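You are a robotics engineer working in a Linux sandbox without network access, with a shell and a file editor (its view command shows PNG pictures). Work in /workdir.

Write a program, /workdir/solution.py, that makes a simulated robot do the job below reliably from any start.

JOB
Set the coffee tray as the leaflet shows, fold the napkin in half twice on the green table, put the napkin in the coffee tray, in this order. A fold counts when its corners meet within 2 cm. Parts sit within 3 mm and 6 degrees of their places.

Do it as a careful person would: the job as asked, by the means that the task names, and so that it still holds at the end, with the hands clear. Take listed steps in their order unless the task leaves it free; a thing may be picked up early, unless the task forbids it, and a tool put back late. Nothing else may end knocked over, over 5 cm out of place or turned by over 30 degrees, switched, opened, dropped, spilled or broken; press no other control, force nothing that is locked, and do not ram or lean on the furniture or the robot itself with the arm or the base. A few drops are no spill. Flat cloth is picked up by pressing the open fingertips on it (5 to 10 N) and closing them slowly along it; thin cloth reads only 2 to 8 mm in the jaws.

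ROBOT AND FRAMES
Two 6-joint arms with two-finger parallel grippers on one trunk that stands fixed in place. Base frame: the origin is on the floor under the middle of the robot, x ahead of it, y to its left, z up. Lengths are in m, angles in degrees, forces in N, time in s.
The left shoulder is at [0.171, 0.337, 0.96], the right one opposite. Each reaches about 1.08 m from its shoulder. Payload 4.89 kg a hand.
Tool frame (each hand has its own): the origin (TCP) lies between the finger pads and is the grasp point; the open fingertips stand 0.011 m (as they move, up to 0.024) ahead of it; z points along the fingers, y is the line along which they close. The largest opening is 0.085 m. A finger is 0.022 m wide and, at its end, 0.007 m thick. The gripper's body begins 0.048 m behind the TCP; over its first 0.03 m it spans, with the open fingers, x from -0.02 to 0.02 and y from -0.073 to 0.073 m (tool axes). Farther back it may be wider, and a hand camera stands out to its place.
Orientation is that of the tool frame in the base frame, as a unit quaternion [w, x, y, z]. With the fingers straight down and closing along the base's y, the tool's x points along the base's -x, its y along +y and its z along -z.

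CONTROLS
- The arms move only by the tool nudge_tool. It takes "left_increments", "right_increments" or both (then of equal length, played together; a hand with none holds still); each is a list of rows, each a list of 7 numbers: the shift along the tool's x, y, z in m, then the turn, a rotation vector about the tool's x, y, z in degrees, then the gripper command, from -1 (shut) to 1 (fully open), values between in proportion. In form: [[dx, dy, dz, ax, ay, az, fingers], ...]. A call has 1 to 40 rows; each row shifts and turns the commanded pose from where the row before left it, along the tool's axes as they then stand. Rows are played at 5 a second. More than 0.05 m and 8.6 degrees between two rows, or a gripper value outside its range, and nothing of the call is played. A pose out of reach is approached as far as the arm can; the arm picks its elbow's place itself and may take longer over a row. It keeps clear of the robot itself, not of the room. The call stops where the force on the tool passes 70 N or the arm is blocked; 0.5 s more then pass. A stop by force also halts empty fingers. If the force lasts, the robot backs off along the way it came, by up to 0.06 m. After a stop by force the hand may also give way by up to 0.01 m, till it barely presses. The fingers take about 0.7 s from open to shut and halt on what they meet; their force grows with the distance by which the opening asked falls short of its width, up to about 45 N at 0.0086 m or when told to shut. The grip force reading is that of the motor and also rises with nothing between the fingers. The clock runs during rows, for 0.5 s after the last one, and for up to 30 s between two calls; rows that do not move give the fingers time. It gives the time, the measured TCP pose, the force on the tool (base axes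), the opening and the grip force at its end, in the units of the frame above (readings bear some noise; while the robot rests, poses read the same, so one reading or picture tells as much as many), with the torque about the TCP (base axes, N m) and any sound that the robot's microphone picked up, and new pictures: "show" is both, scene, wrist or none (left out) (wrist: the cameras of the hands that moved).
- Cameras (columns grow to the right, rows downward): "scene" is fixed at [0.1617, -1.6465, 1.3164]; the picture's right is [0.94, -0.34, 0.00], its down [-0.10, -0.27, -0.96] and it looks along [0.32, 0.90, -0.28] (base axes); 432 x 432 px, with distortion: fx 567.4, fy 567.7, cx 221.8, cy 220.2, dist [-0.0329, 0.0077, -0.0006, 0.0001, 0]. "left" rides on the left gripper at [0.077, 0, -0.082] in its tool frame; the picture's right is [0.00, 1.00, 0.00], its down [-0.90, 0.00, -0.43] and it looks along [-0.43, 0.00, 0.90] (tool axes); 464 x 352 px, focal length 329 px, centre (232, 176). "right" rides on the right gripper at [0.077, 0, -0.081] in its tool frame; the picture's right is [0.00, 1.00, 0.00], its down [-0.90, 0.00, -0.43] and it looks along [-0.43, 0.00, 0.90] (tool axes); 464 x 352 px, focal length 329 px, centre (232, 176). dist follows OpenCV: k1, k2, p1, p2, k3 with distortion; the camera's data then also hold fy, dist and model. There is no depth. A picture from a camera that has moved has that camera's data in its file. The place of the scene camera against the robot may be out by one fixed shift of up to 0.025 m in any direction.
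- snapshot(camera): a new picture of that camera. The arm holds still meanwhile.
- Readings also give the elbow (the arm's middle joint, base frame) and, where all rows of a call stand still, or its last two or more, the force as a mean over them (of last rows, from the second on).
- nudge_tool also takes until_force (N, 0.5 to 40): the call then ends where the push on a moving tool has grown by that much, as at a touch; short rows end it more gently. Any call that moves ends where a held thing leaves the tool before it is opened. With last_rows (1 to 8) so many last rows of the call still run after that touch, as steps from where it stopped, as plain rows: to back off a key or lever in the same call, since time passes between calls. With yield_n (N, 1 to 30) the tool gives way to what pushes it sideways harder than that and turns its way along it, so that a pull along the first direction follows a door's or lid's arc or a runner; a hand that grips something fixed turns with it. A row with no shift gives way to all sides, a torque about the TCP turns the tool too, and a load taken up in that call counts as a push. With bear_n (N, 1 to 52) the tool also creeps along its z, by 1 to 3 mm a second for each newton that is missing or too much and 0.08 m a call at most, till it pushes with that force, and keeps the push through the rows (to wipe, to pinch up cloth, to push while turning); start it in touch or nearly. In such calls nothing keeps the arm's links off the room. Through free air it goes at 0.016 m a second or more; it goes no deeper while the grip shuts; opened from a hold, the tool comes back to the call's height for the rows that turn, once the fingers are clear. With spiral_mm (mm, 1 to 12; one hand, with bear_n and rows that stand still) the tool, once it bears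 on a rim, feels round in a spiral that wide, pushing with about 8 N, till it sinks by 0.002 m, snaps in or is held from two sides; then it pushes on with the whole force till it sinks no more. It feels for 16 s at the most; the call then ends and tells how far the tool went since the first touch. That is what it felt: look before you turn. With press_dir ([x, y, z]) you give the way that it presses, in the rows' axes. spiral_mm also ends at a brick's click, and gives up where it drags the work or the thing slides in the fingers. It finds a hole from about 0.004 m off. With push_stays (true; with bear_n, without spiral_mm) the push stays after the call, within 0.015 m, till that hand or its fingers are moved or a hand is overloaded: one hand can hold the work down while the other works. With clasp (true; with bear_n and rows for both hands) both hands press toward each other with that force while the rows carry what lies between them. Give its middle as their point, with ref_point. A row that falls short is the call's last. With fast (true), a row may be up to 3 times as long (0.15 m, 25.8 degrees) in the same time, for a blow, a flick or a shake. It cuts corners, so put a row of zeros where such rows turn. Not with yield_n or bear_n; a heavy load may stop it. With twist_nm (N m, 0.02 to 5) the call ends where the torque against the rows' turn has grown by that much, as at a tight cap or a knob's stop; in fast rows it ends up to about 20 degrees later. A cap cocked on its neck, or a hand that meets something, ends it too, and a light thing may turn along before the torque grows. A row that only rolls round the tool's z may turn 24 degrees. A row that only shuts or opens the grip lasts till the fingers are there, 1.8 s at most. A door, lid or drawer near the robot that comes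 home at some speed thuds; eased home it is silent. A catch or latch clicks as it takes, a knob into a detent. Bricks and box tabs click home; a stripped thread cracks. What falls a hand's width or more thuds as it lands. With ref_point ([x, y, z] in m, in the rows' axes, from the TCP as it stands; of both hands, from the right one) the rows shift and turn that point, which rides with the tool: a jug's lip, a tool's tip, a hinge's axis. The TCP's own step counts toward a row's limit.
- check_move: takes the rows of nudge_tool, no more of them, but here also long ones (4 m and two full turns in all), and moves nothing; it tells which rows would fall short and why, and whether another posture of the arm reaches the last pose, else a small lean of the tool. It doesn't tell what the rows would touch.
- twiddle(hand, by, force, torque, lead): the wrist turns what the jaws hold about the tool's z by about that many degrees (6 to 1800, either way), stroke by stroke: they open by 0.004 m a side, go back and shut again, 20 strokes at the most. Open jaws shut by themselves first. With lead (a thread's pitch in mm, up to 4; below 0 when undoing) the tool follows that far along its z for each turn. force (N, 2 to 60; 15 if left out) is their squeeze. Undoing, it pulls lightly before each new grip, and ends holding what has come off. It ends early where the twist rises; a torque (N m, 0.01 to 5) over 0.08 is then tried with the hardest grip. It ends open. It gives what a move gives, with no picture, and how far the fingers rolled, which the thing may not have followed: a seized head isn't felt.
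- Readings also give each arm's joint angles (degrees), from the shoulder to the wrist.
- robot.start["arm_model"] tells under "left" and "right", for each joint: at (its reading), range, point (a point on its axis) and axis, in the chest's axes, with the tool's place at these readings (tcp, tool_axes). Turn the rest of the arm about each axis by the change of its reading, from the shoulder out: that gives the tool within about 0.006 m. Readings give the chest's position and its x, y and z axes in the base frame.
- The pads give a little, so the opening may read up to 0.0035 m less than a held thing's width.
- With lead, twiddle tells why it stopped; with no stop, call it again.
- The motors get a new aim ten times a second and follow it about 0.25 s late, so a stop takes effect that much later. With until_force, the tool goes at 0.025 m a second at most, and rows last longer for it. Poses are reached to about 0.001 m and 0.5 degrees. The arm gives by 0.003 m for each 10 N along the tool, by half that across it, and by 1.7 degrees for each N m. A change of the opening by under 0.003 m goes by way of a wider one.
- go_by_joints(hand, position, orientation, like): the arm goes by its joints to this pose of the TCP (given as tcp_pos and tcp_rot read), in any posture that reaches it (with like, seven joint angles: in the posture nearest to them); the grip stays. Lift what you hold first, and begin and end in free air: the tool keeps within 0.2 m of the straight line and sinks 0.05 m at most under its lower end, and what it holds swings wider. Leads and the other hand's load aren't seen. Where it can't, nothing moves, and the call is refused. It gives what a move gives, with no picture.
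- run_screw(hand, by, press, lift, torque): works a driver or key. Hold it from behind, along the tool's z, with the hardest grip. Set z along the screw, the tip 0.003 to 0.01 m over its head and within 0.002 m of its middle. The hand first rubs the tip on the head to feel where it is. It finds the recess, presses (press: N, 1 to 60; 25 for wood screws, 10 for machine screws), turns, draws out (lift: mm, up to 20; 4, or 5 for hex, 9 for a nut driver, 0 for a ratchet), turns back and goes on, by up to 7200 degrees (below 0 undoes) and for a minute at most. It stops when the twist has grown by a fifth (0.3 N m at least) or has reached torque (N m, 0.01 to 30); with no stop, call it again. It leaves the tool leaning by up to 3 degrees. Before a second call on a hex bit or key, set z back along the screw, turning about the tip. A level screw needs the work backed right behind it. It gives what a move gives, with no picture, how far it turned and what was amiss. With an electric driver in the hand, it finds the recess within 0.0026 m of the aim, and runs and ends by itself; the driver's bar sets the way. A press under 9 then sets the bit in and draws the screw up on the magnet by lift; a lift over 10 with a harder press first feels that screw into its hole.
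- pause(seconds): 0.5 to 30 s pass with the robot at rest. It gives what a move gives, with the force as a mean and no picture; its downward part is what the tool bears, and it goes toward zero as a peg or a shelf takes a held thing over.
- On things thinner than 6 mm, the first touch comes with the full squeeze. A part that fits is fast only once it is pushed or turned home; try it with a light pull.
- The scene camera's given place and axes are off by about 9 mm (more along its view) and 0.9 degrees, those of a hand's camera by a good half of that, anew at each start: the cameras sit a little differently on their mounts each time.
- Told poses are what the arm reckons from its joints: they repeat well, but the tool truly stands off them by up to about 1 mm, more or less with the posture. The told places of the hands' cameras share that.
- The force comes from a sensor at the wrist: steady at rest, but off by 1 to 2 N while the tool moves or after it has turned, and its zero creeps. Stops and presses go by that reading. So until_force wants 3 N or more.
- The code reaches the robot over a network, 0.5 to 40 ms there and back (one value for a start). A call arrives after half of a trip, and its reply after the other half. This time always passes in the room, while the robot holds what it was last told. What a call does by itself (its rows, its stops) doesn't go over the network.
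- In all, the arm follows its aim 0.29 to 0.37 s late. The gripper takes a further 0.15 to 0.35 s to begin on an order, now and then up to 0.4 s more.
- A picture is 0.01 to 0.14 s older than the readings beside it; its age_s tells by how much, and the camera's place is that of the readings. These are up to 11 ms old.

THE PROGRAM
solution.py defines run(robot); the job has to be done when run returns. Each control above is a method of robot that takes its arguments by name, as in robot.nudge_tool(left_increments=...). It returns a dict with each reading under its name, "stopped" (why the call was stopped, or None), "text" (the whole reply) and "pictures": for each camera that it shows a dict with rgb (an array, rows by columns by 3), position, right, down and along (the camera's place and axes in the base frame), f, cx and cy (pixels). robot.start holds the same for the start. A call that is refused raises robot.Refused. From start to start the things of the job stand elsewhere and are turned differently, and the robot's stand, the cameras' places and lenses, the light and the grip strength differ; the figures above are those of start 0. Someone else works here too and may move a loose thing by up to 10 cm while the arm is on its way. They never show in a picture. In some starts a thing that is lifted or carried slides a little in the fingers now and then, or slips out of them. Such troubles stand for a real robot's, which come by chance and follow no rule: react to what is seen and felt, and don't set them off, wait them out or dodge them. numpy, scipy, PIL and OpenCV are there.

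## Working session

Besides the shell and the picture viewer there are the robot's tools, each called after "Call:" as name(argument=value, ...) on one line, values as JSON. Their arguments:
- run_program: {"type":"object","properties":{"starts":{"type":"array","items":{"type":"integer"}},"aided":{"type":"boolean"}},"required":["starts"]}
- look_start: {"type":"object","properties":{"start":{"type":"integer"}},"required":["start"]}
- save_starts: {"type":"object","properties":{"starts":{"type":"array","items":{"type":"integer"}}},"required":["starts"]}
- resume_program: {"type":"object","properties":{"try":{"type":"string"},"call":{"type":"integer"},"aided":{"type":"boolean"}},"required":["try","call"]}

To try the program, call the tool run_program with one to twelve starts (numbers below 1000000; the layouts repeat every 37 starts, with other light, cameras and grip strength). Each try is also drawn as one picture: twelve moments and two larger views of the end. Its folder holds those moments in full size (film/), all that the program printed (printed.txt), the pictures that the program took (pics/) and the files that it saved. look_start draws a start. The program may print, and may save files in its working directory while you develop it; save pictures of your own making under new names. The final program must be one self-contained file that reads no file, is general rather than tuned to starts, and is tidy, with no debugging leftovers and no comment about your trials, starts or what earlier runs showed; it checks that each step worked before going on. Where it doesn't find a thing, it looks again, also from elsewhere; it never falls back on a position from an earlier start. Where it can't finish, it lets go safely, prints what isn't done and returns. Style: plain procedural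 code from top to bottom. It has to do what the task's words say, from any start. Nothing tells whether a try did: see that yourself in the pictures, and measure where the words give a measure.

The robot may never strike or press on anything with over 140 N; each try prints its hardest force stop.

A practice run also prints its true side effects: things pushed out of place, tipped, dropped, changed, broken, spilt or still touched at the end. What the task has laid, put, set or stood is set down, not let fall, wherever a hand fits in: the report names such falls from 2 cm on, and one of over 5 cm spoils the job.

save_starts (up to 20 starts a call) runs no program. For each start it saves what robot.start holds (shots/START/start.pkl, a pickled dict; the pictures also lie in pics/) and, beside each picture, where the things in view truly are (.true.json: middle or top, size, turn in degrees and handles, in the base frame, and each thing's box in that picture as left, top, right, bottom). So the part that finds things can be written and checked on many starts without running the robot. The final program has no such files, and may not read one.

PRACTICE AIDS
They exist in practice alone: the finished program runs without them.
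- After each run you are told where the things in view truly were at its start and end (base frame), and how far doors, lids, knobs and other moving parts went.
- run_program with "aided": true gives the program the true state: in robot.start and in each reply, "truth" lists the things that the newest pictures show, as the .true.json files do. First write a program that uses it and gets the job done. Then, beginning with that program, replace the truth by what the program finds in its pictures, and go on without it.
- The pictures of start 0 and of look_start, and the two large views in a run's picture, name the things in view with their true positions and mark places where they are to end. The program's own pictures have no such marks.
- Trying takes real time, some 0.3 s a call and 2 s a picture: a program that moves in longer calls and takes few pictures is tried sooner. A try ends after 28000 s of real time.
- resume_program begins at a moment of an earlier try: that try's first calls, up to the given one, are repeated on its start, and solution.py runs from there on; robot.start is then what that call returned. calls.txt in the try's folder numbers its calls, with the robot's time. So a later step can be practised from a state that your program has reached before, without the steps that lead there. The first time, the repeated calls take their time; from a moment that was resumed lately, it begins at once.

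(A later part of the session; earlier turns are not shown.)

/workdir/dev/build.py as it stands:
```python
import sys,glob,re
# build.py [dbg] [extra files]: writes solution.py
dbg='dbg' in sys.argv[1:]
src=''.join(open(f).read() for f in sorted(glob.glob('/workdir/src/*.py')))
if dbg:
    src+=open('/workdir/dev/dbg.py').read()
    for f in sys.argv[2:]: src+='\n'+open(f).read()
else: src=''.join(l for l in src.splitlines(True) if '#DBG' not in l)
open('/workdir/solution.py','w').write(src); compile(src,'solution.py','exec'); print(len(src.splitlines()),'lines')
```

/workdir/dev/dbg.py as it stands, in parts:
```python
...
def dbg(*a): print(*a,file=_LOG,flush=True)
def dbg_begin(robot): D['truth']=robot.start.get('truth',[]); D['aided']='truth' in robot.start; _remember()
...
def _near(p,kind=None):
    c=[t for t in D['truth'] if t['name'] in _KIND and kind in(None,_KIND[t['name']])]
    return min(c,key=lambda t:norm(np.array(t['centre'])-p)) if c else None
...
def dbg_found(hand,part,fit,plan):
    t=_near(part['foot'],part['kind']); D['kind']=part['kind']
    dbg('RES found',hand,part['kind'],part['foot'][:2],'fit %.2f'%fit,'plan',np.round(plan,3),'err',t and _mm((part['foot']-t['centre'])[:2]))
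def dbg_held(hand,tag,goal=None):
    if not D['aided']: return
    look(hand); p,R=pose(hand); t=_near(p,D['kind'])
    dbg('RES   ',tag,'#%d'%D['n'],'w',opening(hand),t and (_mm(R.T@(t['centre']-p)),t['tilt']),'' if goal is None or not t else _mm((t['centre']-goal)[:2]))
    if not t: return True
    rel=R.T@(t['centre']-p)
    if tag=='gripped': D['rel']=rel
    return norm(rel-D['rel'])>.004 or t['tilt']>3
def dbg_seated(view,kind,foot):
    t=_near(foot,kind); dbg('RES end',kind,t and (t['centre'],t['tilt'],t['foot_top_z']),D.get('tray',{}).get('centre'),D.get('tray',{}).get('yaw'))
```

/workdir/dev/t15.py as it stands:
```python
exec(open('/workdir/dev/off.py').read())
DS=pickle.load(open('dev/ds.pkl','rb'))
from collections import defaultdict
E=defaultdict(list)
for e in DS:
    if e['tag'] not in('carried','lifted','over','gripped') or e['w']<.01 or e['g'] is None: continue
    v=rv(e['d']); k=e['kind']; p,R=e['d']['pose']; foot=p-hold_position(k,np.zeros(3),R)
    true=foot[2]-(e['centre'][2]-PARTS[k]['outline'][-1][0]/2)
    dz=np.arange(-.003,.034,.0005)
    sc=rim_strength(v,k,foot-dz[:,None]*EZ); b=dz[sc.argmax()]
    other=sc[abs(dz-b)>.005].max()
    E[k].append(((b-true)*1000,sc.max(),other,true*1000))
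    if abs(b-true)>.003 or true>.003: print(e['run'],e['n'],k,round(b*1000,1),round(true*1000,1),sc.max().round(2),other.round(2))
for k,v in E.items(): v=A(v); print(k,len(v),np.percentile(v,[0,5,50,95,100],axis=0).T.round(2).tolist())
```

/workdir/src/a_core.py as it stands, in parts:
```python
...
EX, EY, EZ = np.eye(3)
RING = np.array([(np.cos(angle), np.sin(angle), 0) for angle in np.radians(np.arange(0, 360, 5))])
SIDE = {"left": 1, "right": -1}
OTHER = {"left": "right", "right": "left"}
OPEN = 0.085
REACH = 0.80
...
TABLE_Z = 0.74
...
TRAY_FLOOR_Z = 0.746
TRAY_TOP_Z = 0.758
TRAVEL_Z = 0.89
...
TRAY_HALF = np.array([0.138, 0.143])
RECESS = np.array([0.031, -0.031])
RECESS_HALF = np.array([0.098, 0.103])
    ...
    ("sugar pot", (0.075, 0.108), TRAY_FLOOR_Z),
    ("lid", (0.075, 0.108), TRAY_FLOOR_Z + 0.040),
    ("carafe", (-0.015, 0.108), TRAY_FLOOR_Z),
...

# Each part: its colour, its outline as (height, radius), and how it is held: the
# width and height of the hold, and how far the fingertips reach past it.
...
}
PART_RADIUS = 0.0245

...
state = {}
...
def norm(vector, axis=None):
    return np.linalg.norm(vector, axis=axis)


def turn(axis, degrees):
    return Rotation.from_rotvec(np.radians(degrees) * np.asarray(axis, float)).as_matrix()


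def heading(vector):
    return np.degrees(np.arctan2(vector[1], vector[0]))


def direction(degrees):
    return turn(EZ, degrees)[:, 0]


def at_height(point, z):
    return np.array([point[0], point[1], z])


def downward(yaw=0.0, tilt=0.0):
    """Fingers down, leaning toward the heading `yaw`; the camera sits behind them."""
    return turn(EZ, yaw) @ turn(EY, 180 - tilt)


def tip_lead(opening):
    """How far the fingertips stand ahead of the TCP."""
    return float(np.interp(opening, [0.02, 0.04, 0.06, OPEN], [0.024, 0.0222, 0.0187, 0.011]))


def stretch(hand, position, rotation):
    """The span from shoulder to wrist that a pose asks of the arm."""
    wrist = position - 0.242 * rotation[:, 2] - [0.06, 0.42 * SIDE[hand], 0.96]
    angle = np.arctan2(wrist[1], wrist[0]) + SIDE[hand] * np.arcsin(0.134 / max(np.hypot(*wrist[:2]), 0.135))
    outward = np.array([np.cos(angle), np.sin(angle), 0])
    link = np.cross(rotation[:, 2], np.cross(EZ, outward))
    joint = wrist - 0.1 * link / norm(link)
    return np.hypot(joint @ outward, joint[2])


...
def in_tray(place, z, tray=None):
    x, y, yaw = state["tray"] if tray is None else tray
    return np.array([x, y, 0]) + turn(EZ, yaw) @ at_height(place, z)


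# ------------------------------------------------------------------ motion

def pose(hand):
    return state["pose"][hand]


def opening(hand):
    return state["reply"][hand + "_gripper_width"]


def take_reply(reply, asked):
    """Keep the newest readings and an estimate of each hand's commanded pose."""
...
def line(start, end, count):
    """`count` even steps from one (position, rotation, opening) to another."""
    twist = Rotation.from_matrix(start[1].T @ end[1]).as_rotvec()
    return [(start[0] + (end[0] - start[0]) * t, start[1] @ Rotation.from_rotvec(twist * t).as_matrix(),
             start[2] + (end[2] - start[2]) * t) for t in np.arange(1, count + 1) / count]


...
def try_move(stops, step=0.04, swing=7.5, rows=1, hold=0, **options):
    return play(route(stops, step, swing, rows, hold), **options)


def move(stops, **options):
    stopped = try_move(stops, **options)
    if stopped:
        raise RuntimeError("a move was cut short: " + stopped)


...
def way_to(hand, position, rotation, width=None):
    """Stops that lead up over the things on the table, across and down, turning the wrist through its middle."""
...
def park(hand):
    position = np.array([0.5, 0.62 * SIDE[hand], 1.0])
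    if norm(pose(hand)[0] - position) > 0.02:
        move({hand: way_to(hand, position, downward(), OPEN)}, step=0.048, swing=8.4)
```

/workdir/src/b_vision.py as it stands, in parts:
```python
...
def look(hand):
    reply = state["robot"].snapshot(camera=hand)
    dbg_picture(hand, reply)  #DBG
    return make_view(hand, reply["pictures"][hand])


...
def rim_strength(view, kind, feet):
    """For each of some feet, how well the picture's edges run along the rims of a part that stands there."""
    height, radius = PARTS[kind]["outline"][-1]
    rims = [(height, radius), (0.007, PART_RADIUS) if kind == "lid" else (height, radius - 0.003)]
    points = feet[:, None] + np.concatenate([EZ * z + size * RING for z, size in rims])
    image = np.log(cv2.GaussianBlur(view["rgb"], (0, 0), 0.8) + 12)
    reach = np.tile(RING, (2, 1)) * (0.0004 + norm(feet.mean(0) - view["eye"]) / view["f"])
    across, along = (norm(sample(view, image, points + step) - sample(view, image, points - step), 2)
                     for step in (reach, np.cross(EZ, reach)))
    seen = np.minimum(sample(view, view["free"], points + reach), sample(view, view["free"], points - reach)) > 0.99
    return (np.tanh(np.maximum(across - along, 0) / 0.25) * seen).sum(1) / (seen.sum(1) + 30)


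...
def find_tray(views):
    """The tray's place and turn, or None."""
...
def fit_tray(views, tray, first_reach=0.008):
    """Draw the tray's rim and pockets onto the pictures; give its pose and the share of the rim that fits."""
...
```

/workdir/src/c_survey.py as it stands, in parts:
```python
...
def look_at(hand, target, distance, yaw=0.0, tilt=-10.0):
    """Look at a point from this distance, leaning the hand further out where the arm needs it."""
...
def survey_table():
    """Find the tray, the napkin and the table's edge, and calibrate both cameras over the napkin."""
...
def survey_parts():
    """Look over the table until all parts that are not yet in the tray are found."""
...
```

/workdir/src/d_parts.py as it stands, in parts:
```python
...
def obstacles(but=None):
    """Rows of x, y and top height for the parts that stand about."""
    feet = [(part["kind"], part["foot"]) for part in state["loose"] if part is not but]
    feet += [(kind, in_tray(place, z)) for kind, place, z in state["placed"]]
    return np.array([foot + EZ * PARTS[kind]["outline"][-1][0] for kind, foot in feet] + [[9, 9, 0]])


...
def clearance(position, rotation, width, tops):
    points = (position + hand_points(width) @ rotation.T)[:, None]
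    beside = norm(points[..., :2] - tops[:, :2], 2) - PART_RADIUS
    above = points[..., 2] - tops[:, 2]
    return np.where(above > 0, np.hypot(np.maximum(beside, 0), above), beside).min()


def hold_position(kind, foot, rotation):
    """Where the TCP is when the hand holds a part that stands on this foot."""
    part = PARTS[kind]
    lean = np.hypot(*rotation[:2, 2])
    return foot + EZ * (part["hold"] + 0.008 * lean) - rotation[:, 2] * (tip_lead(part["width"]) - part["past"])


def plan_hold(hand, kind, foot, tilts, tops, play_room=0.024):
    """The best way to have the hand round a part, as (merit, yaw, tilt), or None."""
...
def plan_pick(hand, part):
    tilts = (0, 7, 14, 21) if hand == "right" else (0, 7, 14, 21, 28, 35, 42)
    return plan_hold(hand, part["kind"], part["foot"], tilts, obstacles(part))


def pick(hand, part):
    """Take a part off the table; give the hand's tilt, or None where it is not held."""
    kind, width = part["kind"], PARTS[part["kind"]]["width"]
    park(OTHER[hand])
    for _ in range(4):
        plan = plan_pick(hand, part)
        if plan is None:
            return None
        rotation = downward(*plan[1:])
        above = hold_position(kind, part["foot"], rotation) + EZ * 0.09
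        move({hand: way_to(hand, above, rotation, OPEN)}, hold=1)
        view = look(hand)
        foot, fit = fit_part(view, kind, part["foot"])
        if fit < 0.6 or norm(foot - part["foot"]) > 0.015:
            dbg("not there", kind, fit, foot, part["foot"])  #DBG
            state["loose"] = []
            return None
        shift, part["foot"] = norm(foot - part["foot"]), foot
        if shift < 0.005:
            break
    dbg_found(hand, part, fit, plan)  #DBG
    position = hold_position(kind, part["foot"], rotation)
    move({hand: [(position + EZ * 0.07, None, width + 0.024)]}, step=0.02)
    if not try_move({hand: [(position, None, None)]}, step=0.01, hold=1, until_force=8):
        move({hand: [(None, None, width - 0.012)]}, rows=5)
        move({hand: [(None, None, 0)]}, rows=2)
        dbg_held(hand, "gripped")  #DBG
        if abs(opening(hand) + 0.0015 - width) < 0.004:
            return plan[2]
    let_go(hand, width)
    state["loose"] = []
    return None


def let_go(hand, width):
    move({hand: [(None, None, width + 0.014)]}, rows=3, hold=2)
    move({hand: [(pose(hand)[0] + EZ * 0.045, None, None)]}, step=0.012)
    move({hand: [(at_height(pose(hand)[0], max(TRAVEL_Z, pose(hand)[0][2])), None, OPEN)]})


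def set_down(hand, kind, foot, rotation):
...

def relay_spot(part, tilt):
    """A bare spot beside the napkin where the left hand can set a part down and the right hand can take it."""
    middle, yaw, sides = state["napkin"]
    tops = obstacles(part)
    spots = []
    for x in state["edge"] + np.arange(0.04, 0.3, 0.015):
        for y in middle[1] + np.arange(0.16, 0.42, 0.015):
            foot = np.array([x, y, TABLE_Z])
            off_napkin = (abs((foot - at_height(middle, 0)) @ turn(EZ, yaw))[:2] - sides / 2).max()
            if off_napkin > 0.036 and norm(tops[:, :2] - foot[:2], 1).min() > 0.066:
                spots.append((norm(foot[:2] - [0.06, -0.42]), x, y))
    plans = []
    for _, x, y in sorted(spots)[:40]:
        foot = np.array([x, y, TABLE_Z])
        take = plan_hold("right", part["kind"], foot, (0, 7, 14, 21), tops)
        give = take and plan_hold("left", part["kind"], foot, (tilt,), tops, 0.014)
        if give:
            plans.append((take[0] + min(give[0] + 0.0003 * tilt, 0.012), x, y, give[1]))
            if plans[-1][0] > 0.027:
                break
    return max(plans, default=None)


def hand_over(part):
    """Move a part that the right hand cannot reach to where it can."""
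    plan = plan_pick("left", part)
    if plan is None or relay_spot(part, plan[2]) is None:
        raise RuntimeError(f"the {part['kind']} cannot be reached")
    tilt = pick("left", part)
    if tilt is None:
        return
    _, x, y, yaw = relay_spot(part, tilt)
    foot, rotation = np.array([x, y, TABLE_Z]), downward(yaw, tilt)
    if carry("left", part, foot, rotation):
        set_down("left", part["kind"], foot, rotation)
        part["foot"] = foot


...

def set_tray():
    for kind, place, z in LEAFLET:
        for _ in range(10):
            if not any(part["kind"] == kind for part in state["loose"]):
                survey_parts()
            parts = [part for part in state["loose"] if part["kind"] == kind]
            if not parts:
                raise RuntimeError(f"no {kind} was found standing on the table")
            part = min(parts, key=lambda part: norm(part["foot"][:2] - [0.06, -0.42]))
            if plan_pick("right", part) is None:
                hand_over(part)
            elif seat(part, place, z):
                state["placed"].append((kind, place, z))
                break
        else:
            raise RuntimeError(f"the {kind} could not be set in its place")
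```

```bash
cd /workdir && python - <<'EOF'
s=open('src/b_vision.py').read()
s=s.replace('''    return (np.tanh(np.maximum(across - along, 0) / 0.25) * seen).sum(1) / (seen.sum(1) + 30)
''','''    strength = np.tanh(np.maximum(across - along, 0) / 0.25) * seen
    facing = np.tile(RING, (2, 1)) @ direction(heading(view["eye"] - feet.mean(0))) > 0.7
    return np.sqrt(strength.sum(1) / (seen.sum(1) + 30) * strength[:, facing].mean(1))
''')
open('src/b_vision.py','w').write(s)
EOF
python dev/t15.py | grep -v "start.* carafe" | tail -20;  python dev/t15.py | grep "start.* carafe" | awk '{print $4,$6}' | tr '\n' ';'
```

```text
runs/021_start3 206 beaker 34.0 -18.7 0.34 0.07
runs/022_start2 77 lid 4.0 0.3 0.59 0.48
runs/022_start2 79 lid 5.5 0.6 0.61 0.53
runs/022_start2 81 lid 4.5 0.6 0.65 0.4
runs/022_start22 65 lid 5.5 0.4 0.56 0.47
runs/022_start3 97 lid 4.0 0.2 0.68 0.33
runs/022_start3 190 beaker 8.0 7.7 0.64 0.17
runs/022_start3 205 beaker 6.0 6.1 0.6 0.2
runs/022_start4 67 lid 3.0 -0.5 0.67 0.36
runs/022_start4 158 beaker 6.0 4.8 0.42 0.05
runs/022_start7 81 lid 3.5 -0.4 0.58 0.5
runs/022_start7 83 lid 3.5 -0.2 0.61 0.48
runs/022_start7 98 lid 3.5 -0.5 0.61 0.47
runs/022_start9 81 lid 3.0 -0.5 0.65 0.29
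runs/022_start9 96 lid 4.0 -0.0 0.51 0.3
runs/022_start9 100 lid 4.5 0.1 0.61 0.3
sugar pot 77 [[-2.75, -2.02, -0.82, 0.99, 1.91], [0.39, 0.46, 0.68, 0.78, 0.79], [0.08, 0.1, 0.25, 0.32, 0.36], [-1.36, -0.76, 0.0, 0.96, 1.12]]
lid 83 [[-1.98, -1.05, 1.0, 4.02, 5.12], [0.42, 0.47, 0.59, 0.67, 0.69], [0.19, 0.23, 0.37, 0.53, 0.59], [-1.66, -0.62, -0.22, 0.56, 1.14]]
carafe 80 [[-1.45, -0.57, 11.81, 28.7, 33.27], [0.06, 0.09, 0.13, 0.58, 0.66], [0.03, 0.06, 0.1, 0.18, 0.22], [-1.25, -0.81, -0.14, 0.59, 0.91]]
beaker 194 [[-2.79, -2.1, -0.49, 1.01, 52.73], [0.33, 0.39, 0.55, 0.64, 0.72], [0.04, 0.05, 0.14, 0.23, 0.51], [-18.73, -0.73, -0.08, 1.41, 28.31]]
11.0 0.12;13.5 0.18;12.0 0.11;13.5 0.14;13.0 0.13;15.0 0.09;14.5 0.1;14.5 0.1;17.0 0.12;15.5 0.12;10.5 0.11;11.0 0.12;11.5 0.1;11.0 0.12;13.5 0.18;14.0 0.17;15.0 0.13;14.0 0.1;30.0 0.1;15.5 0.1;15.5 0.07;14.5 0.06;23.5 0.06;28.5 0.12;33.0 0.14;30.5 0.12;16.5 0.1;16.0 0.1;16.0 0.13;18.5 0.09;26.0 0.11;27.5 0.09;29.5 0.09;14.5 0.08;26.5 0.09;11.5 0.13;9.5 0.13;11.0 0.12;11.5 0.11;14.5 0.12;15.5 0.09;11.5 0.13;12.0 0.12;12.5 0.11;3.5 0.22;10.0 0.12;12.5 0.1;18.5 0.11;13.0 0.14;22.0 0.1;3.0 0.16;3.0 0.18;3.0 0.2;
```

```bash
cd /workdir && grep -h "RES end" runs/022_*/log.txt | sed 's/\[0.[0-9]*, -0.[0-9]*, /[/' | awk '{print $3,$4,$5,$6,$7,$8,$9}' | sed 's/ \[0\..*$//' | sort | uniq -c; grep -h "RES insert" runs/022_*/log.txt | sed 's/sugar pot/pot/' | awk '{a[$3]=a[$3]" "$4} END{for(k in a) print k,a[k]}'; python dev/t12.py 022 | tail -8; cat dev/t12.py
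```

```text
     33 beaker ([0.774], 0,
      1 beaker ([0.777], 9,
     12 carafe ([0.789], 0,
     12 lid ([0.8], 0,
     12 sugar pot ([0.769], 0,
lid  -0.7 -1.6 -1.0 5.8 -1.6 -0.9 -1.4 -0.9 5.2 5.6 4.4 3.2
beaker  7.6 2.5 6.2 0.3 -0.3 -0.5 0.2 7.5 -0.7 2.3 6.5 0.2 -0.0 5.5 -0.1 -0.3 6.6 7.3 0.2 0.9 6.3 12.5 -0.3 0.4 6.5 12.5 6.9 7.2 0.3 8.1 7.0 -0.2 -0.3 0.8
pot  0.1 -0.0 6.4 6.7 -0.4 0.1 -0.5 0.0 7.6 7.2 6.9 -0.3
carafe  0.3 0.3 6.4 0.3 0.9 -0.0 6.4 7.3 7.7 8.3 7.3 6.8
   beaker  yaw  48 tilt  0 found err [0.9 1.8] inhand [ 1.9 -0.2] short 7.0 tray shift [1.1 0.9]
runs/022_start9/log.txt
   sugar   yaw  48 tilt  0 found err [-2.8  1.1] inhand [-1.  -1.4] short -0.3 tray shift [-0.3  0.5]
   lid     yaw  48 tilt  0 found err [-2.1  1.7] inhand [ 0.9 -2.1] short 3.2 tray shift [-0.1  0.1]
   carafe  yaw  48 tilt  0 found err [-2.5  1.1] inhand [-0.2 -1.5] short 6.8 tray shift [1.1 0.4]
   beaker  yaw  63 tilt  7 found err [-2.7  2.2] inhand [ 1.9 -1.2] short -0.2 tray shift [-0.1 -0.1]
   beaker  yaw  47 tilt 14 found err [-3.   2.2] inhand [ 2.  -0.9] short -0.3 tray shift [-0.2  0.1]
   beaker  yaw  54 tilt 21 found err [-3.   1.8] inhand [ 4.8 -1.3] short 0.8 tray shift [0.3 0.2]
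import re,glob,numpy as np,sys
np.set_printoptions(precision=1,suppress=True,linewidth=200)
PL=[(.075,.108),(.075,.108),(-.015,.108),(-.103,.0947),(-.103,0),(-.103,-.0947)]
def P(t,k):
    a=np.radians(t[2]); return t[:2]+np.array([[np.cos(a),-np.sin(a)],[np.sin(a),np.cos(a)]])@PL[min(k,5)]
nums=lambda s:np.array([float(x) for x in re.findall(r'-?\d+\.?\d*(?:e-?\d+)?',s)])
for f in sorted(glob.glob('runs/%s_*/log.txt'%sys.argv[1])):
    k=0; print(f)
    for l in open(f):
        if l.startswith('survey'): t=nums(l)[:3]
        if l.startswith('RES found right'): plan=nums(l.split('plan')[1]); kind=l.split()[3]
        if ' gripped' in l: g=nums(l.split('(')[1])[:3]
        if l.startswith('RES insert'): sh=nums(l)[0]
        if l.startswith('tray'):
            t2=nums(l)[:3]; print('   %-7s yaw %3.0f tilt %2.0f'%(kind,plan[1],plan[2]),'found err',plan[3:5],'inhand',g[:2],'short %.1f'%sh,'tray shift',(P(t2,k)-P(t,k))*1000); t=t2; k+=1
```

```bash
cd /workdir && python - <<'EOF'
s=open('src/a_core.py').read()
s=s.replace('TRAY_FLOOR_Z + 0.040','TRAY_FLOOR_Z + 0.039')
a=s.index('# Each part: its colour'); b=s.index('PART_RADIUS =')
s=s[:a]+'''# Each part: its colour and its outline as (height, radius); the width and height of the hold, and how far
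# the fingertips reach past it; the opening at which the fingertips bear on its top.
PARTS = {
    "sugar pot": dict(colour="clay", outline=[(0.002, 0.024), (0.0455, 0.024)],
                      width=0.048, hold=0.034, past=0.012, top=0.036),
    "lid": dict(colour="clay", outline=[(0.006, 0.0245), (0.009, 0.0245), (0.016, 0.008), (0.030, 0.008)],
                width=0.017, hold=0.024, past=0.006, top=0.0),
    "carafe": dict(colour="blue", outline=[(0.002, 0.024), (0.045, 0.024), (0.072, 0.0155), (0.0855, 0.0175)],
                   width=0.048, hold=0.037, past=0.010, top=0.022),
    "beaker": dict(colour="white", outline=[(0.002, 0.024), (0.0555, 0.024)],
                   width=0.048, hold=0.038, past=0.015, top=0.036),
}
'''+s[b:]
s=s.replace('''def stretch(hand''','''def tips_at(point, rotation, width):
    """The TCP's place when the lowest edge of the fingertips is at this point."""
    return point - rotation[:, 2] * tip_lead(width) + 0.011 * rotation[:, 0] * np.clip(20 * rotation[2, 0], -1, 1)


def stretch(hand''')
s=s.replace('''

# ------------------------------------------------------------------ motion''','''

def outside(points, middle, yaw, half):
    """How far points lie outside a turned rectangle; below zero inside it."""
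    return (abs((points[..., :2] - middle[:2]) @ turn(EZ, yaw)[:2, :2]) - half).max(-1)


def off_tray(points):
    return outside(points, state["tray"], state["tray"][2], TRAY_HALF)


def on_ground(points):
    """The feet of parts that would stand above or below these points: on the table, on the tray or in its recess."""
    in_recess = outside(points, in_tray(RECESS, 0), state["tray"][2], RECESS_HALF) < -0.015
    z = np.where(in_recess, TRAY_FLOOR_Z, np.where(off_tray(points) < 0, TRAY_TOP_Z, TABLE_Z))
    return np.concatenate([points[..., :2], z[..., None]], -1)


# ------------------------------------------------------------------ motion''')
open('src/a_core.py','w').write(s)

s=open('src/d_parts.py').read()
a=s.index('def pick(hand'); b=s.index('def relay_spot')
s=s[:a]+'''def pick(hand, part):
    """Take a part from where it stands; give the hand's tilt, or None where it is not held."""
    kind, width = part["kind"], PARTS[part["kind"]]["width"]
    park(OTHER[hand])
    for _ in range(4):
        plan = plan_pick(hand, part)
        if plan is None:
            return None
        rotation = downward(*plan[1:])
        above = hold_position(kind, part["foot"], rotation) + EZ * 0.09
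        move({hand: way_to(hand, above, rotation, OPEN)}, hold=1)
        foot, fit = locate(look(hand), kind, part["foot"])
        if fit < 0.6 or norm(foot - part["foot"]) > 0.015:
            dbg("RES not there", kind, fit, foot, part["foot"])  #DBG
            state["loose"] = []
            return None
        shift, part["foot"] = norm(foot - part["foot"]), foot
        if shift < 0.005:
            break
    dbg_found(hand, part, fit, plan)  #DBG
    position = hold_position(kind, part["foot"], rotation)
    move({hand: [(position + EZ * 0.07, None, width + 0.024)]}, step=0.02)
    if not try_move({hand: [(position, None, None)]}, step=0.01, hold=1, until_force=8):
        move({hand: [(None, None, width - 0.011)]}, rows=5, hold=2)
        dbg_held(hand, "gripped")  #DBG
        if abs(opening(hand) + 0.0007 - width) < 0.004:
            return plan[2]
    let_go(hand, width)
    state["loose"] = []
    return None


def let_go(hand, width):
    move({hand: [(None, None, width + 0.014)]}, rows=3, hold=2)
    move({hand: [(pose(hand)[0] + EZ * 0.045, None, None)]}, step=0.012)
    move({hand: [(at_height(pose(hand)[0], max(TRAVEL_Z, pose(hand)[0][2])), None, OPEN)]})


def held_foot(hand, kind):
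    position, rotation = pose(hand)
    return position - hold_position(kind, np.zeros(3), rotation)


def set_down(hand, part):
    """Lower the held part until it stands, and let go."""
    foot = on_ground(held_foot(hand, part["kind"]))
    position = hold_position(part["kind"], foot, pose(hand)[1])
    try_move({hand: [(position - EZ * 0.004, None, None)]}, step=0.005, until_force=4)
    dbg_held(hand, "set down")  #DBG
    let_go(hand, PARTS[part["kind"]]["width"])
    part["foot"] = foot


def slide_in_fingers(view, kind):
    """How far the held part has slid down in the fingers."""
    slides = np.arange(-0.003, 0.034, 0.0005)
    strength = rim_strength(view, kind, held_foot(view["hand"], kind) - slides[:, None] * EZ)
    slide = slides[strength.argmax()]
    return slide if strength.max() > 0.28 and slide > (0.006 if kind == "lid" else 0.003) else 0.0


def low_way(hand, part, end, rotation):
    """The (foot, rotation) pairs that take the held part to a place: low, and round or over what stands about."""
    kind, start, tops = part["kind"], part["foot"], obstacles(part)
    across = direction(heading(end - start) + 90)
    ways = []
    for share, aside in [(0.5, 0)] + [(share, aside) for share in (0.1, 0.3) for aside in (-0.1, -0.05, 0.05, 0.1)]:
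        via = start + share * (end - start) + aside * across
        first, second = norm(via - start), norm(end - via)
        count = int((first + second) / 0.02) + 8
        gone = np.linspace(0, first + second, count + 1)
        feet = np.column_stack([np.interp(gone, [0, first, first + second], axis) for axis in zip(start, via, end)])
        aims = [pose(hand)[1]] + [aim for _, aim, _ in line((start, pose(hand)[1], 0), (end, rotation, 0), count)]
        for foot, aim in zip(feet, aims):
            under = [TRAY_TOP_Z if off_tray(foot) < 0.04 else TABLE_Z, *tops[norm(tops[:, :2] - foot[:2], 1) < 0.062, 2]]
            foot[2] = max(under) + 0.016 if kind == "lid" else max(TRAY_TOP_Z, *under) + 0.024
            while clearance(hold_position(kind, foot, aim), aim, PARTS[kind]["width"], tops) < 0.006:
                foot[2] += 0.01
        feet[:, 2] = (feet[:, 2] - 1.5 * np.maximum(abs(gone - gone[:, None]) - 0.02, 0)).max(1)
        span = max(stretch(hand, hold_position(kind, foot, aim), aim) for foot, aim in zip(feet, aims))
        if not aside or span < REACH and via[0] > state["edge"] + 0.05:
            ways.append((gone[-1] * (feet[:, 2].mean() - TABLE_Z + 0.03), list(zip(feet, aims))))
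    return min(ways, key=lambda way: way[0])[1]


def carry(hand, part, foot, rotation):
    """Bring the held part over a place; give how far it has slid in the fingers, or None where it did not arrive.

    A part that has slid far is set down to be taken anew; one that has slipped out is looked for.
    """
    kind, width = part["kind"], PARTS[part["kind"]]["width"]
    way = low_way(hand, part, foot, rotation)
    before_tray = max(1, sum(off_tray(foot) > 0.04 for foot, _ in way))
    slide = 0.0
    for leg in (way[:1], way[1:before_tray], way[before_tray:]):
        if not leg:
            continue
        stops = [(hold_position(kind, foot + EZ * slide, aim), aim, None) for foot, aim in leg]
        stopped = try_move({hand: stops}, step=0.012 if kind in ("lid", "carafe") else 0.022, hold=1)
        here = held_foot(hand, kind)
        if opening(hand) < width - 0.005:
            dbg("RES LOST", kind, here, stopped)  #DBG
            let_go(hand, width)
            find_dropped(hand, part, here)
            return None
        slide = slide_in_fingers(look(hand), kind)
        dbg_held(hand, "carried %.1f" % (slide * 1000), new=False)  #DBG
        free = norm(obstacles(part)[:, :2] - here[:2], 1).min() > 0.06 and off_tray(here) > 0.03
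        if stopped or slide > 0.012 and free:
            dbg("RES SLID", kind, stopped)  #DBG
            set_down(hand, part)
            return None
    return slide


'''+s[b:]
a=s.index('    if carry("left"'); b=s.index('def set_tray')
s=s[:a]+'''    if carry("left", part, np.array([x, y, TABLE_Z]), downward(yaw, tilt)) is not None:
        set_down("left", part)


def look_at_tray():
    """Look at the tray, which shifts easily, and note where it stands."""
    view = look_at("right", in_tray((0, 0.02), TRAY_TOP_Z), 0.36)
    tray, fit = fit_tray([view], state["tray"])
    if fit < 0.6:
        views = [view, look_at("right", in_tray((0, 0), TRAY_TOP_Z), 0.52, tilt=-5)]
        tray = find_tray(views)
        if tray is None:
            raise RuntimeError("the tray was not found again")
        tray = fit_tray(views, tray, 0.02)[0]
    dbg("tray", tray, fit)  #DBG
    state["tray"] = tray
    return view


def press_home(part, foot):
    """Press a part into its place with the fingertips; give by how much it still stands too high."""
    kind, width = part["kind"], PARTS[part["kind"]]["top"]
    tops = obstacles(part)
    rotation = downward(*plan_hold("right", kind, foot, (0, 7, 14, 21), tops[norm(tops[:, :2] - foot[:2], 1) > 0.02], 0)[1:])
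    position = tips_at(foot + EZ * PARTS[kind]["outline"][-1][0], rotation, width)
    move({"right": way_to("right", position + EZ * 0.022, rotation, width)}, hold=1)
    try_move({"right": [(position - EZ * 0.006, None, None)]}, step=0.003, until_force=12)
    high = pose("right")[0][2] - position[2]
    dbg("RES press", kind, round(high * 1000, 1), state["reply"]["right_ft_force"], state["reply"]["stopped"])  #DBG
    move({"right": [(position + EZ * 0.04, None, None)]}, step=0.015)
    return high


def seat(part, place, z):
    """Take a part with the right hand and set it into its place; tell whether it sits there."""
    kind = part["kind"]
    tilt = pick("right", part)
    if tilt is None:
        return False
    foot = in_tray(place, z)
    tops = obstacles(part)
    plan = plan_hold("right", kind, foot, (tilt,), tops[norm(tops[:, :2] - foot[:2], 1) > 0.02], 0.014)
    rotation = downward(plan[1], tilt)
    slide = carry("right", part, foot, rotation)
    if slide is None:
        return False
    position = hold_position(kind, foot + EZ * slide, rotation)
    try_move({"right": [(position - EZ * 0.004, None, None)]}, step=0.005, until_force=4)
    short = pose("right")[0][2] - position[2]
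    dbg("RES insert", kind, round(short * 1000, 1), state["reply"]["right_ft_force"])  #DBG
    if short > 0.002:
        try_move({"right": [(None, None, None)]}, rows=5, bear_n=8, spiral_mm=4, press_dir=(-rotation[2]).tolist())
        dbg("RES spiral", kind, round((pose("right")[0][2] - position[2]) * 1000, 1), state["reply"]["stopped"])  #DBG
    dbg_held("right", "seated", foot)  #DBG
    let_go("right", PARTS[kind]["width"])
    view = look_at_tray()
    part["foot"] = in_tray(place, z)
    dbg_seated(view, kind, foot)  #DBG
    if short > 0.0012 or slide or D.get("always"):
        part["foot"] = part["foot"] + EZ * max(0, press_home(part, part["foot"]))
        view = look_at_tray()
        dbg_seated(view, kind, foot)  #DBG
    return part["foot"][2] < z + 0.002


'''+s[b:]
s=s.replace('''                state["placed"].append((kind, place, z))
''','''                state["placed"].append((kind, place, z))
                state["loose"] = [other for other in state["loose"] if other is not part]
''')
s=s.replace('''    foot, rotation = np.array([x, y, TABLE_Z]), downward(yaw, tilt)
    if carry("left", part, np''','''    if carry("left", part, np''')
s=s.replace('''            off_napkin = (abs((foot - at_height(middle, 0)) @ turn(EZ, yaw))[:2] - sides / 2).max()
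            if off_napkin > 0.036 and''','''            if outside(foot, middle, yaw, sides / 2) > 0.036 and''')
open('src/d_parts.py','w').write(s)

s=open('dev/dbg.py').read()
s=s.replace("def dbg_held(hand,tag,goal=None):\n    if not D['aided']: return\n    look(hand); p,R","def dbg_held(hand,tag,goal=None,new=True):\n    if not D['aided']: return\n    if new: look(hand)\n    p,R")
s=s[:s.index("    if not t: return True")]+s[s.index("def dbg_seated"):]
open('dev/dbg.py','w').write(s)
EOF
cat > dev/x_drop.py <<'EOF'
def locate(view,kind,foot):
    t=_near(foot,kind)
    return (at_height(t['centre'],foot[2]),1.) if t else (foot,0)
def find_dropped(hand,part,here):
    look_at(hand,at_height(here,.76),.3); t=_near(here,part['kind']); part['foot']=on_ground(np.array(t['centre']))
    look_at(hand,at_height(here,.76),.3,40)
def run(robot):
    state.update(robot=robot, pose={}, green={}, loose=[], placed=[], grip={hand: OPEN for hand in SIDE}, mount={hand: np.zeros(6) for hand in SIDE})
    take_reply(robot.start, {}); dbg_begin(robot); D['always']=True
    try:
        survey_table(); survey_parts(); rs=np.random.RandomState(int(abs(state['tray'][1])*1e5))
        m=state['napkin'][0]
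        spots=[at_height(m+[-.07,-.07],0),at_height(m+[-.07,.07],0),in_tray((.06,-.06),0),in_tray((-.06,-.05),0),at_height(m+[.04,-.12],0),in_tray((.03,.05),0)]
        rs.shuffle(spots)
        for part,spot in zip(list(state['loose']),spots):
            if plan_pick('right',part) is None: hand_over(part)
            tilt=pick('right',part)
            if tilt is None: continue
            foot=on_ground(spot); plan=plan_hold('right',part['kind'],foot,(tilt,),obstacles(part),.014)
            if carry('right',part,foot,downward(plan[1],tilt)) is None: continue
            set_down('right',part); dbg('RES put',part['kind'],foot,D['n'])
            for k in range(2): look_at('right',at_height(foot,.76)+[*rs.uniform(-.04,.04,2),0],.3,40*k)
            plan=plan_pick('right',part); R=downward(*plan[1:])
            move({'right': way_to('right', hold_position(part['kind'], part["foot"], R) + EZ * 0.09, R, OPEN)}, hold=1); look('right')
        for y in (-.0,-.15,-.3,-.45): look_at('right',np.array([state['edge']+.2,y,.74]),.42,0,-5)
        set_tray()
    except Exception as e:
        import traceback; dbg('RES ERR',repr(e),traceback.format_exc().splitlines()[-5:])
EOF
python dev/build.py dbg dev/x_drop.py
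```

```text
1008 lines
```

Call:
run_program(starts=[0,3,4,9,22,2], aided=true)

```text
start 0: the program ran to its end; ended at 523 s after 320 calls; force stops 0; side effects: none; picture: runs/024_start0/film.png
truly, at the start (base frame, m): coffee beaker middle [0.754, 0.403, 0.768], turned 151.0 degrees; coffee beaker middle [0.666, 0.142, 0.768], turned -98.0 degrees; coffee beaker middle [0.693, 0.317, 0.768], turned -30.0 degrees; sugar pot middle [0.793, 0.215, 0.763], turned 142.0 degrees; sugar pot lid middle [0.85, 0.357, 0.755], turned -86.0 degrees; milk carafe middle [0.934, 0.223, 0.783], turned 125.0 degrees; napkin middle [0.831, -0.041, 0.74], its own corners [[0.65, 0.086, 0.741], [0.702, -0.211, 0.741], [1.002, -0.164, 0.741], [0.949, 0.134, 0.741]], 100% lying open; green table top [0.935, -0.07, 0.74], turned -90.0 degrees; coffee tray top [0.791, -0.411, 0.746], turned -90.0 degrees; coffee tray middle [0.76, -0.38, 0.749], turned -90.0 degrees
truly, at the end (base frame, m): coffee beaker middle [0.747, -0.429, 0.77], turned 90.0 degrees; coffee beaker middle [0.759, -0.112, 0.769], turned -116.0 degrees; coffee beaker middle [0.76, 0.029, 0.769], turned -46.0 degrees; sugar pot middle [0.833, -0.27, 0.769], turned 115.0 degrees; sugar pot lid middle [0.832, -0.271, 0.8], turned -155.0 degrees; milk carafe middle [0.743, -0.271, 0.789], turned 75.0 degrees; napkin middle [0.831, -0.041, 0.74], its own corners [[0.65, 0.086, 0.741], [0.702, -0.211, 0.741], [1.002, -0.164, 0.741], [0.949, 0.134, 0.741]], 100% lying open; green table top [0.935, -0.07, 0.74], turned -90.0 degrees; coffee tray top [0.79, -0.41, 0.746], turned -90.0 degrees; coffee tray middle [0.759, -0.379, 0.749], turned -90.0 degrees

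start 3: the program ran to its end; ended at 486 s after 296 calls; force stops 0; side effects: none; picture: runs/024_start3/film.png
truly, at the start (base frame, m): coffee beaker middle [0.668, 0.148, 0.768], turned -173.0 degrees; coffee beaker middle [0.815, 0.132, 0.768], turned 20.0 degrees; coffee beaker middle [0.705, 0.28, 0.768], turned 98.0 degrees; sugar pot middle [0.884, 0.322, 0.763], turned -67.0 degrees; sugar pot lid middle [0.781, 0.395, 0.755], turned 24.0 degrees; milk carafe middle [0.936, 0.145, 0.783], turned -100.0 degrees; napkin middle [0.822, -0.111, 0.74], its own corners [[0.656, 0.036, 0.741], [0.675, -0.266, 0.741], [0.978, -0.253, 0.741], [0.959, 0.049, 0.741]], 100% lying open; green table top [0.935, -0.12, 0.74], turned -90.0 degrees; coffee tray top [0.791, -0.461, 0.746], turned -90.0 degrees; coffee tray middle [0.76, -0.43, 0.749], turned -90.0 degrees
truly, at the end (base frame, m): coffee beaker middle [0.749, -0.181, 0.769], turned 162.0 degrees; coffee beaker middle [0.75, -0.041, 0.769], turned 13.0 degrees; coffee beaker middle [0.826, -0.491, 0.774], turned 38.0 degrees; sugar pot middle [0.835, -0.323, 0.769], turned -128.0 degrees; sugar pot lid middle [0.835, -0.324, 0.8], turned -51.0 degrees; milk carafe middle [0.757, -0.477, 0.77], turned -91.0 degrees; napkin middle [0.822, -0.111, 0.74], its own corners [[0.656, 0.036, 0.741], [0.675, -0.266, 0.741], [0.978, -0.253, 0.741], [0.959, 0.049, 0.741]], 100% lying open; green table top [0.935, -0.12, 0.74], turned -90.0 degrees; coffee tray top [0.791, -0.461, 0.746], turned -90.0 degrees; coffee tray middle [0.76, -0.43, 0.749], turned -90.0 degrees

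start 4: the program ran to its end; ended at 509 s after 298 calls; force stops 0; side effects: none; picture: runs/024_start4/film.png
truly, at the start (base frame, m): coffee beaker middle [0.879, 0.397, 0.768], turned 55.0 degrees; coffee beaker middle [0.665, 0.362, 0.768], turned -83.0 degrees; coffee beaker middle [0.697, 0.251, 0.768], turned -93.0 degrees; sugar pot middle [0.786, 0.253, 0.763], turned 154.0 degrees; sugar pot lid middle [0.724, 0.571, 0.755], turned 120.0 degrees; milk carafe middle [0.725, 0.436, 0.783], turned -12.0 degrees; napkin middle [0.768, 0.038, 0.74], its own corners [[0.599, 0.182, 0.741], [0.624, -0.12, 0.741], [0.927, -0.1, 0.741], [0.902, 0.201, 0.741]], 100% lying open; coffee tray top [0.791, -0.311, 0.746], turned -90.0 degrees; coffee tray middle [0.76, -0.28, 0.749], turned -90.0 degrees
truly, at the end (base frame, m): coffee beaker middle [0.825, -0.341, 0.774], turned -8.0 degrees; coffee beaker middle [0.697, -0.033, 0.769], turned -104.0 degrees; coffee beaker middle [0.699, 0.107, 0.769], turned -99.0 degrees; sugar pot middle [0.831, -0.168, 0.769], turned 123.0 degrees; sugar pot lid middle [0.831, -0.169, 0.8], turned 59.0 degrees; milk carafe middle [0.754, -0.326, 0.77], turned -88.0 degrees; napkin middle [0.768, 0.038, 0.74], its own corners [[0.599, 0.182, 0.741], [0.624, -0.12, 0.741], [0.927, -0.1, 0.741], [0.902, 0.201, 0.741]], 100% lying open; green table top [0.935, 0.03, 0.74], turned -90.0 degrees; coffee tray top [0.789, -0.308, 0.746], turned -89.0 degrees; coffee tray middle [0.758, -0.278, 0.749], turned -89.0 degrees

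start 9: the program ran to its end; ended at 626 s after 373 calls; force stops 0; side effects: none; picture: runs/024_start9/film.png
truly, at the start (base frame, m): coffee beaker middle [0.642, 0.37, 0.768], turned -168.0 degrees; coffee beaker middle [0.714, 0.285, 0.768], turned 173.0 degrees; coffee beaker middle [0.733, 0.206, 0.768], turned 114.0 degrees; sugar pot middle [0.854, 0.248, 0.763], turned 171.0 degrees; sugar pot lid middle [0.765, 0.455, 0.755], turned 45.0 degrees; milk carafe middle [0.869, 0.414, 0.783], turned -48.0 degrees; napkin middle [0.786, 0.004, 0.74], its own corners [[0.622, 0.154, 0.741], [0.636, -0.148, 0.741], [0.94, -0.14, 0.741], [0.926, 0.162, 0.741]], 100% lying open; green table top [0.935, -0.02, 0.74], turned -90.0 degrees; coffee tray top [0.791, -0.361, 0.746], turned -90.0 degrees; coffee tray middle [0.76, -0.33, 0.749], turned -90.0 degrees
truly, at the end (base frame, m): coffee beaker middle [0.653, -0.328, 0.774], turned 154.0 degrees; coffee beaker middle [0.657, -0.233, 0.774], turned 131.0 degrees; coffee beaker middle [0.649, -0.421, 0.774], turned 124.0 degrees; sugar pot middle [0.836, -0.226, 0.769], turned 119.0 degrees; sugar pot lid middle [0.835, -0.226, 0.8], turned -15.0 degrees; milk carafe middle [0.746, -0.222, 0.789], turned -101.0 degrees; napkin middle [0.786, 0.004, 0.74], its own corners [[0.622, 0.154, 0.741], [0.636, -0.148, 0.741], [0.94, -0.14, 0.741], [0.926, 0.162, 0.741]], 100% lying open; coffee tray top [0.786, -0.363, 0.746], turned -92.0 degrees; coffee tray middle [0.756, -0.331, 0.749], turned -92.0 degrees

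start 22: the program ran to its end; ended at 698 s after 406 calls; force stops 0; side effects: none; picture: runs/024_start22/film.png
truly, at the start (base frame, m): coffee beaker middle [0.818, 0.241, 0.768], turned -110.0 degrees; coffee beaker middle [0.974, 0.391, 0.768], turned 144.0 degrees; coffee beaker middle [0.782, 0.48, 0.768], turned 55.0 degrees; sugar pot middle [0.676, 0.307, 0.763], turned 29.0 degrees; sugar pot lid middle [0.899, 0.313, 0.755], turned -98.0 degrees; milk carafe middle [0.772, 0.316, 0.783], turned -103.0 degrees; napkin middle [0.84, -0.005, 0.74], its own corners [[0.695, 0.163, 0.741], [0.673, -0.139, 0.741], [0.976, -0.166, 0.741], [0.997, 0.135, 0.741]], 100% lying open; green table top [0.935, -0.02, 0.74], turned -90.0 degrees; coffee tray top [0.791, -0.361, 0.746], turned -90.0 degrees; coffee tray middle [0.76, -0.33, 0.749], turned -90.0 degrees
truly, at the end (base frame, m): coffee beaker middle [0.661, -0.427, 0.774], turned -166.0 degrees; coffee beaker middle [0.66, -0.332, 0.774], turned 74.0 degrees; coffee beaker middle [0.659, -0.236, 0.774], turned -83.0 degrees; sugar pot middle [0.835, -0.22, 0.769], turned -2.0 degrees; sugar pot lid middle [0.835, -0.22, 0.8], turned -124.0 degrees; milk carafe middle [0.746, -0.221, 0.789], turned -178.0 degrees; napkin middle [0.84, -0.005, 0.74], its own corners [[0.695, 0.163, 0.741], [0.673, -0.139, 0.741], [0.976, -0.166, 0.741], [0.997, 0.135, 0.741]], 100% lying open; green table top [0.935, -0.02, 0.74], turned -90.0 degrees; coffee tray top [0.794, -0.36, 0.746], turned -89.0 degrees; coffee tray middle [0.762, -0.33, 0.749], turned -89.0 degrees

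start 2: the program ran to its end; ended at 549 s after 304 calls; force stops 0; side effects: none; picture: runs/024_start2/film.png
truly, at the start (base frame, m): coffee beaker middle [0.773, 0.38, 0.768], turned 50.0 degrees; coffee beaker middle [0.731, 0.297, 0.768], turned 147.0 degrees; coffee beaker middle [0.885, 0.443, 0.768], turned -74.0 degrees; sugar pot middle [0.983, 0.382, 0.763], turned -176.0 degrees; sugar pot lid middle [0.85, 0.247, 0.755], turned 75.0 degrees; milk carafe middle [0.776, 0.462, 0.783], turned -116.0 degrees; napkin middle [0.806, 0.041, 0.74], its own corners [[0.644, 0.192, 0.741], [0.655, -0.11, 0.741], [0.958, -0.105, 0.741], [0.947, 0.198, 0.741]], 100% lying open; green table top [0.985, 0.03, 0.74], turned -90.0 degrees; coffee tray top [0.841, -0.311, 0.746], turned -90.0 degrees; coffee tray middle [0.81, -0.28, 0.749], turned -90.0 degrees
truly, at the end (base frame, m): coffee beaker middle [0.842, -0.231, 0.774], turned -49.0 degrees; coffee beaker middle [0.742, 0.278, 0.768], turned 166.0 degrees; coffee beaker middle [0.735, -0.028, 0.769], turned -109.0 degrees; sugar pot middle [0.887, -0.173, 0.769], turned 95.0 degrees; sugar pot lid middle [0.868, -0.342, 0.761], turned 27.0 degrees; milk carafe middle [0.843, -0.079, 0.784], turned -161.0 degrees; napkin middle [0.806, 0.041, 0.74], its own corners [[0.644, 0.192, 0.741], [0.655, -0.11, 0.741], [0.958, -0.105, 0.741], [0.947, 0.198, 0.741]], 100% lying open; green table top [0.985, 0.03, 0.74], turned -90.0 degrees; coffee tray top [0.84, -0.311, 0.746], turned -91.0 degrees; coffee tray middle [0.809, -0.279, 0.749], turned -91.0 degrees
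```

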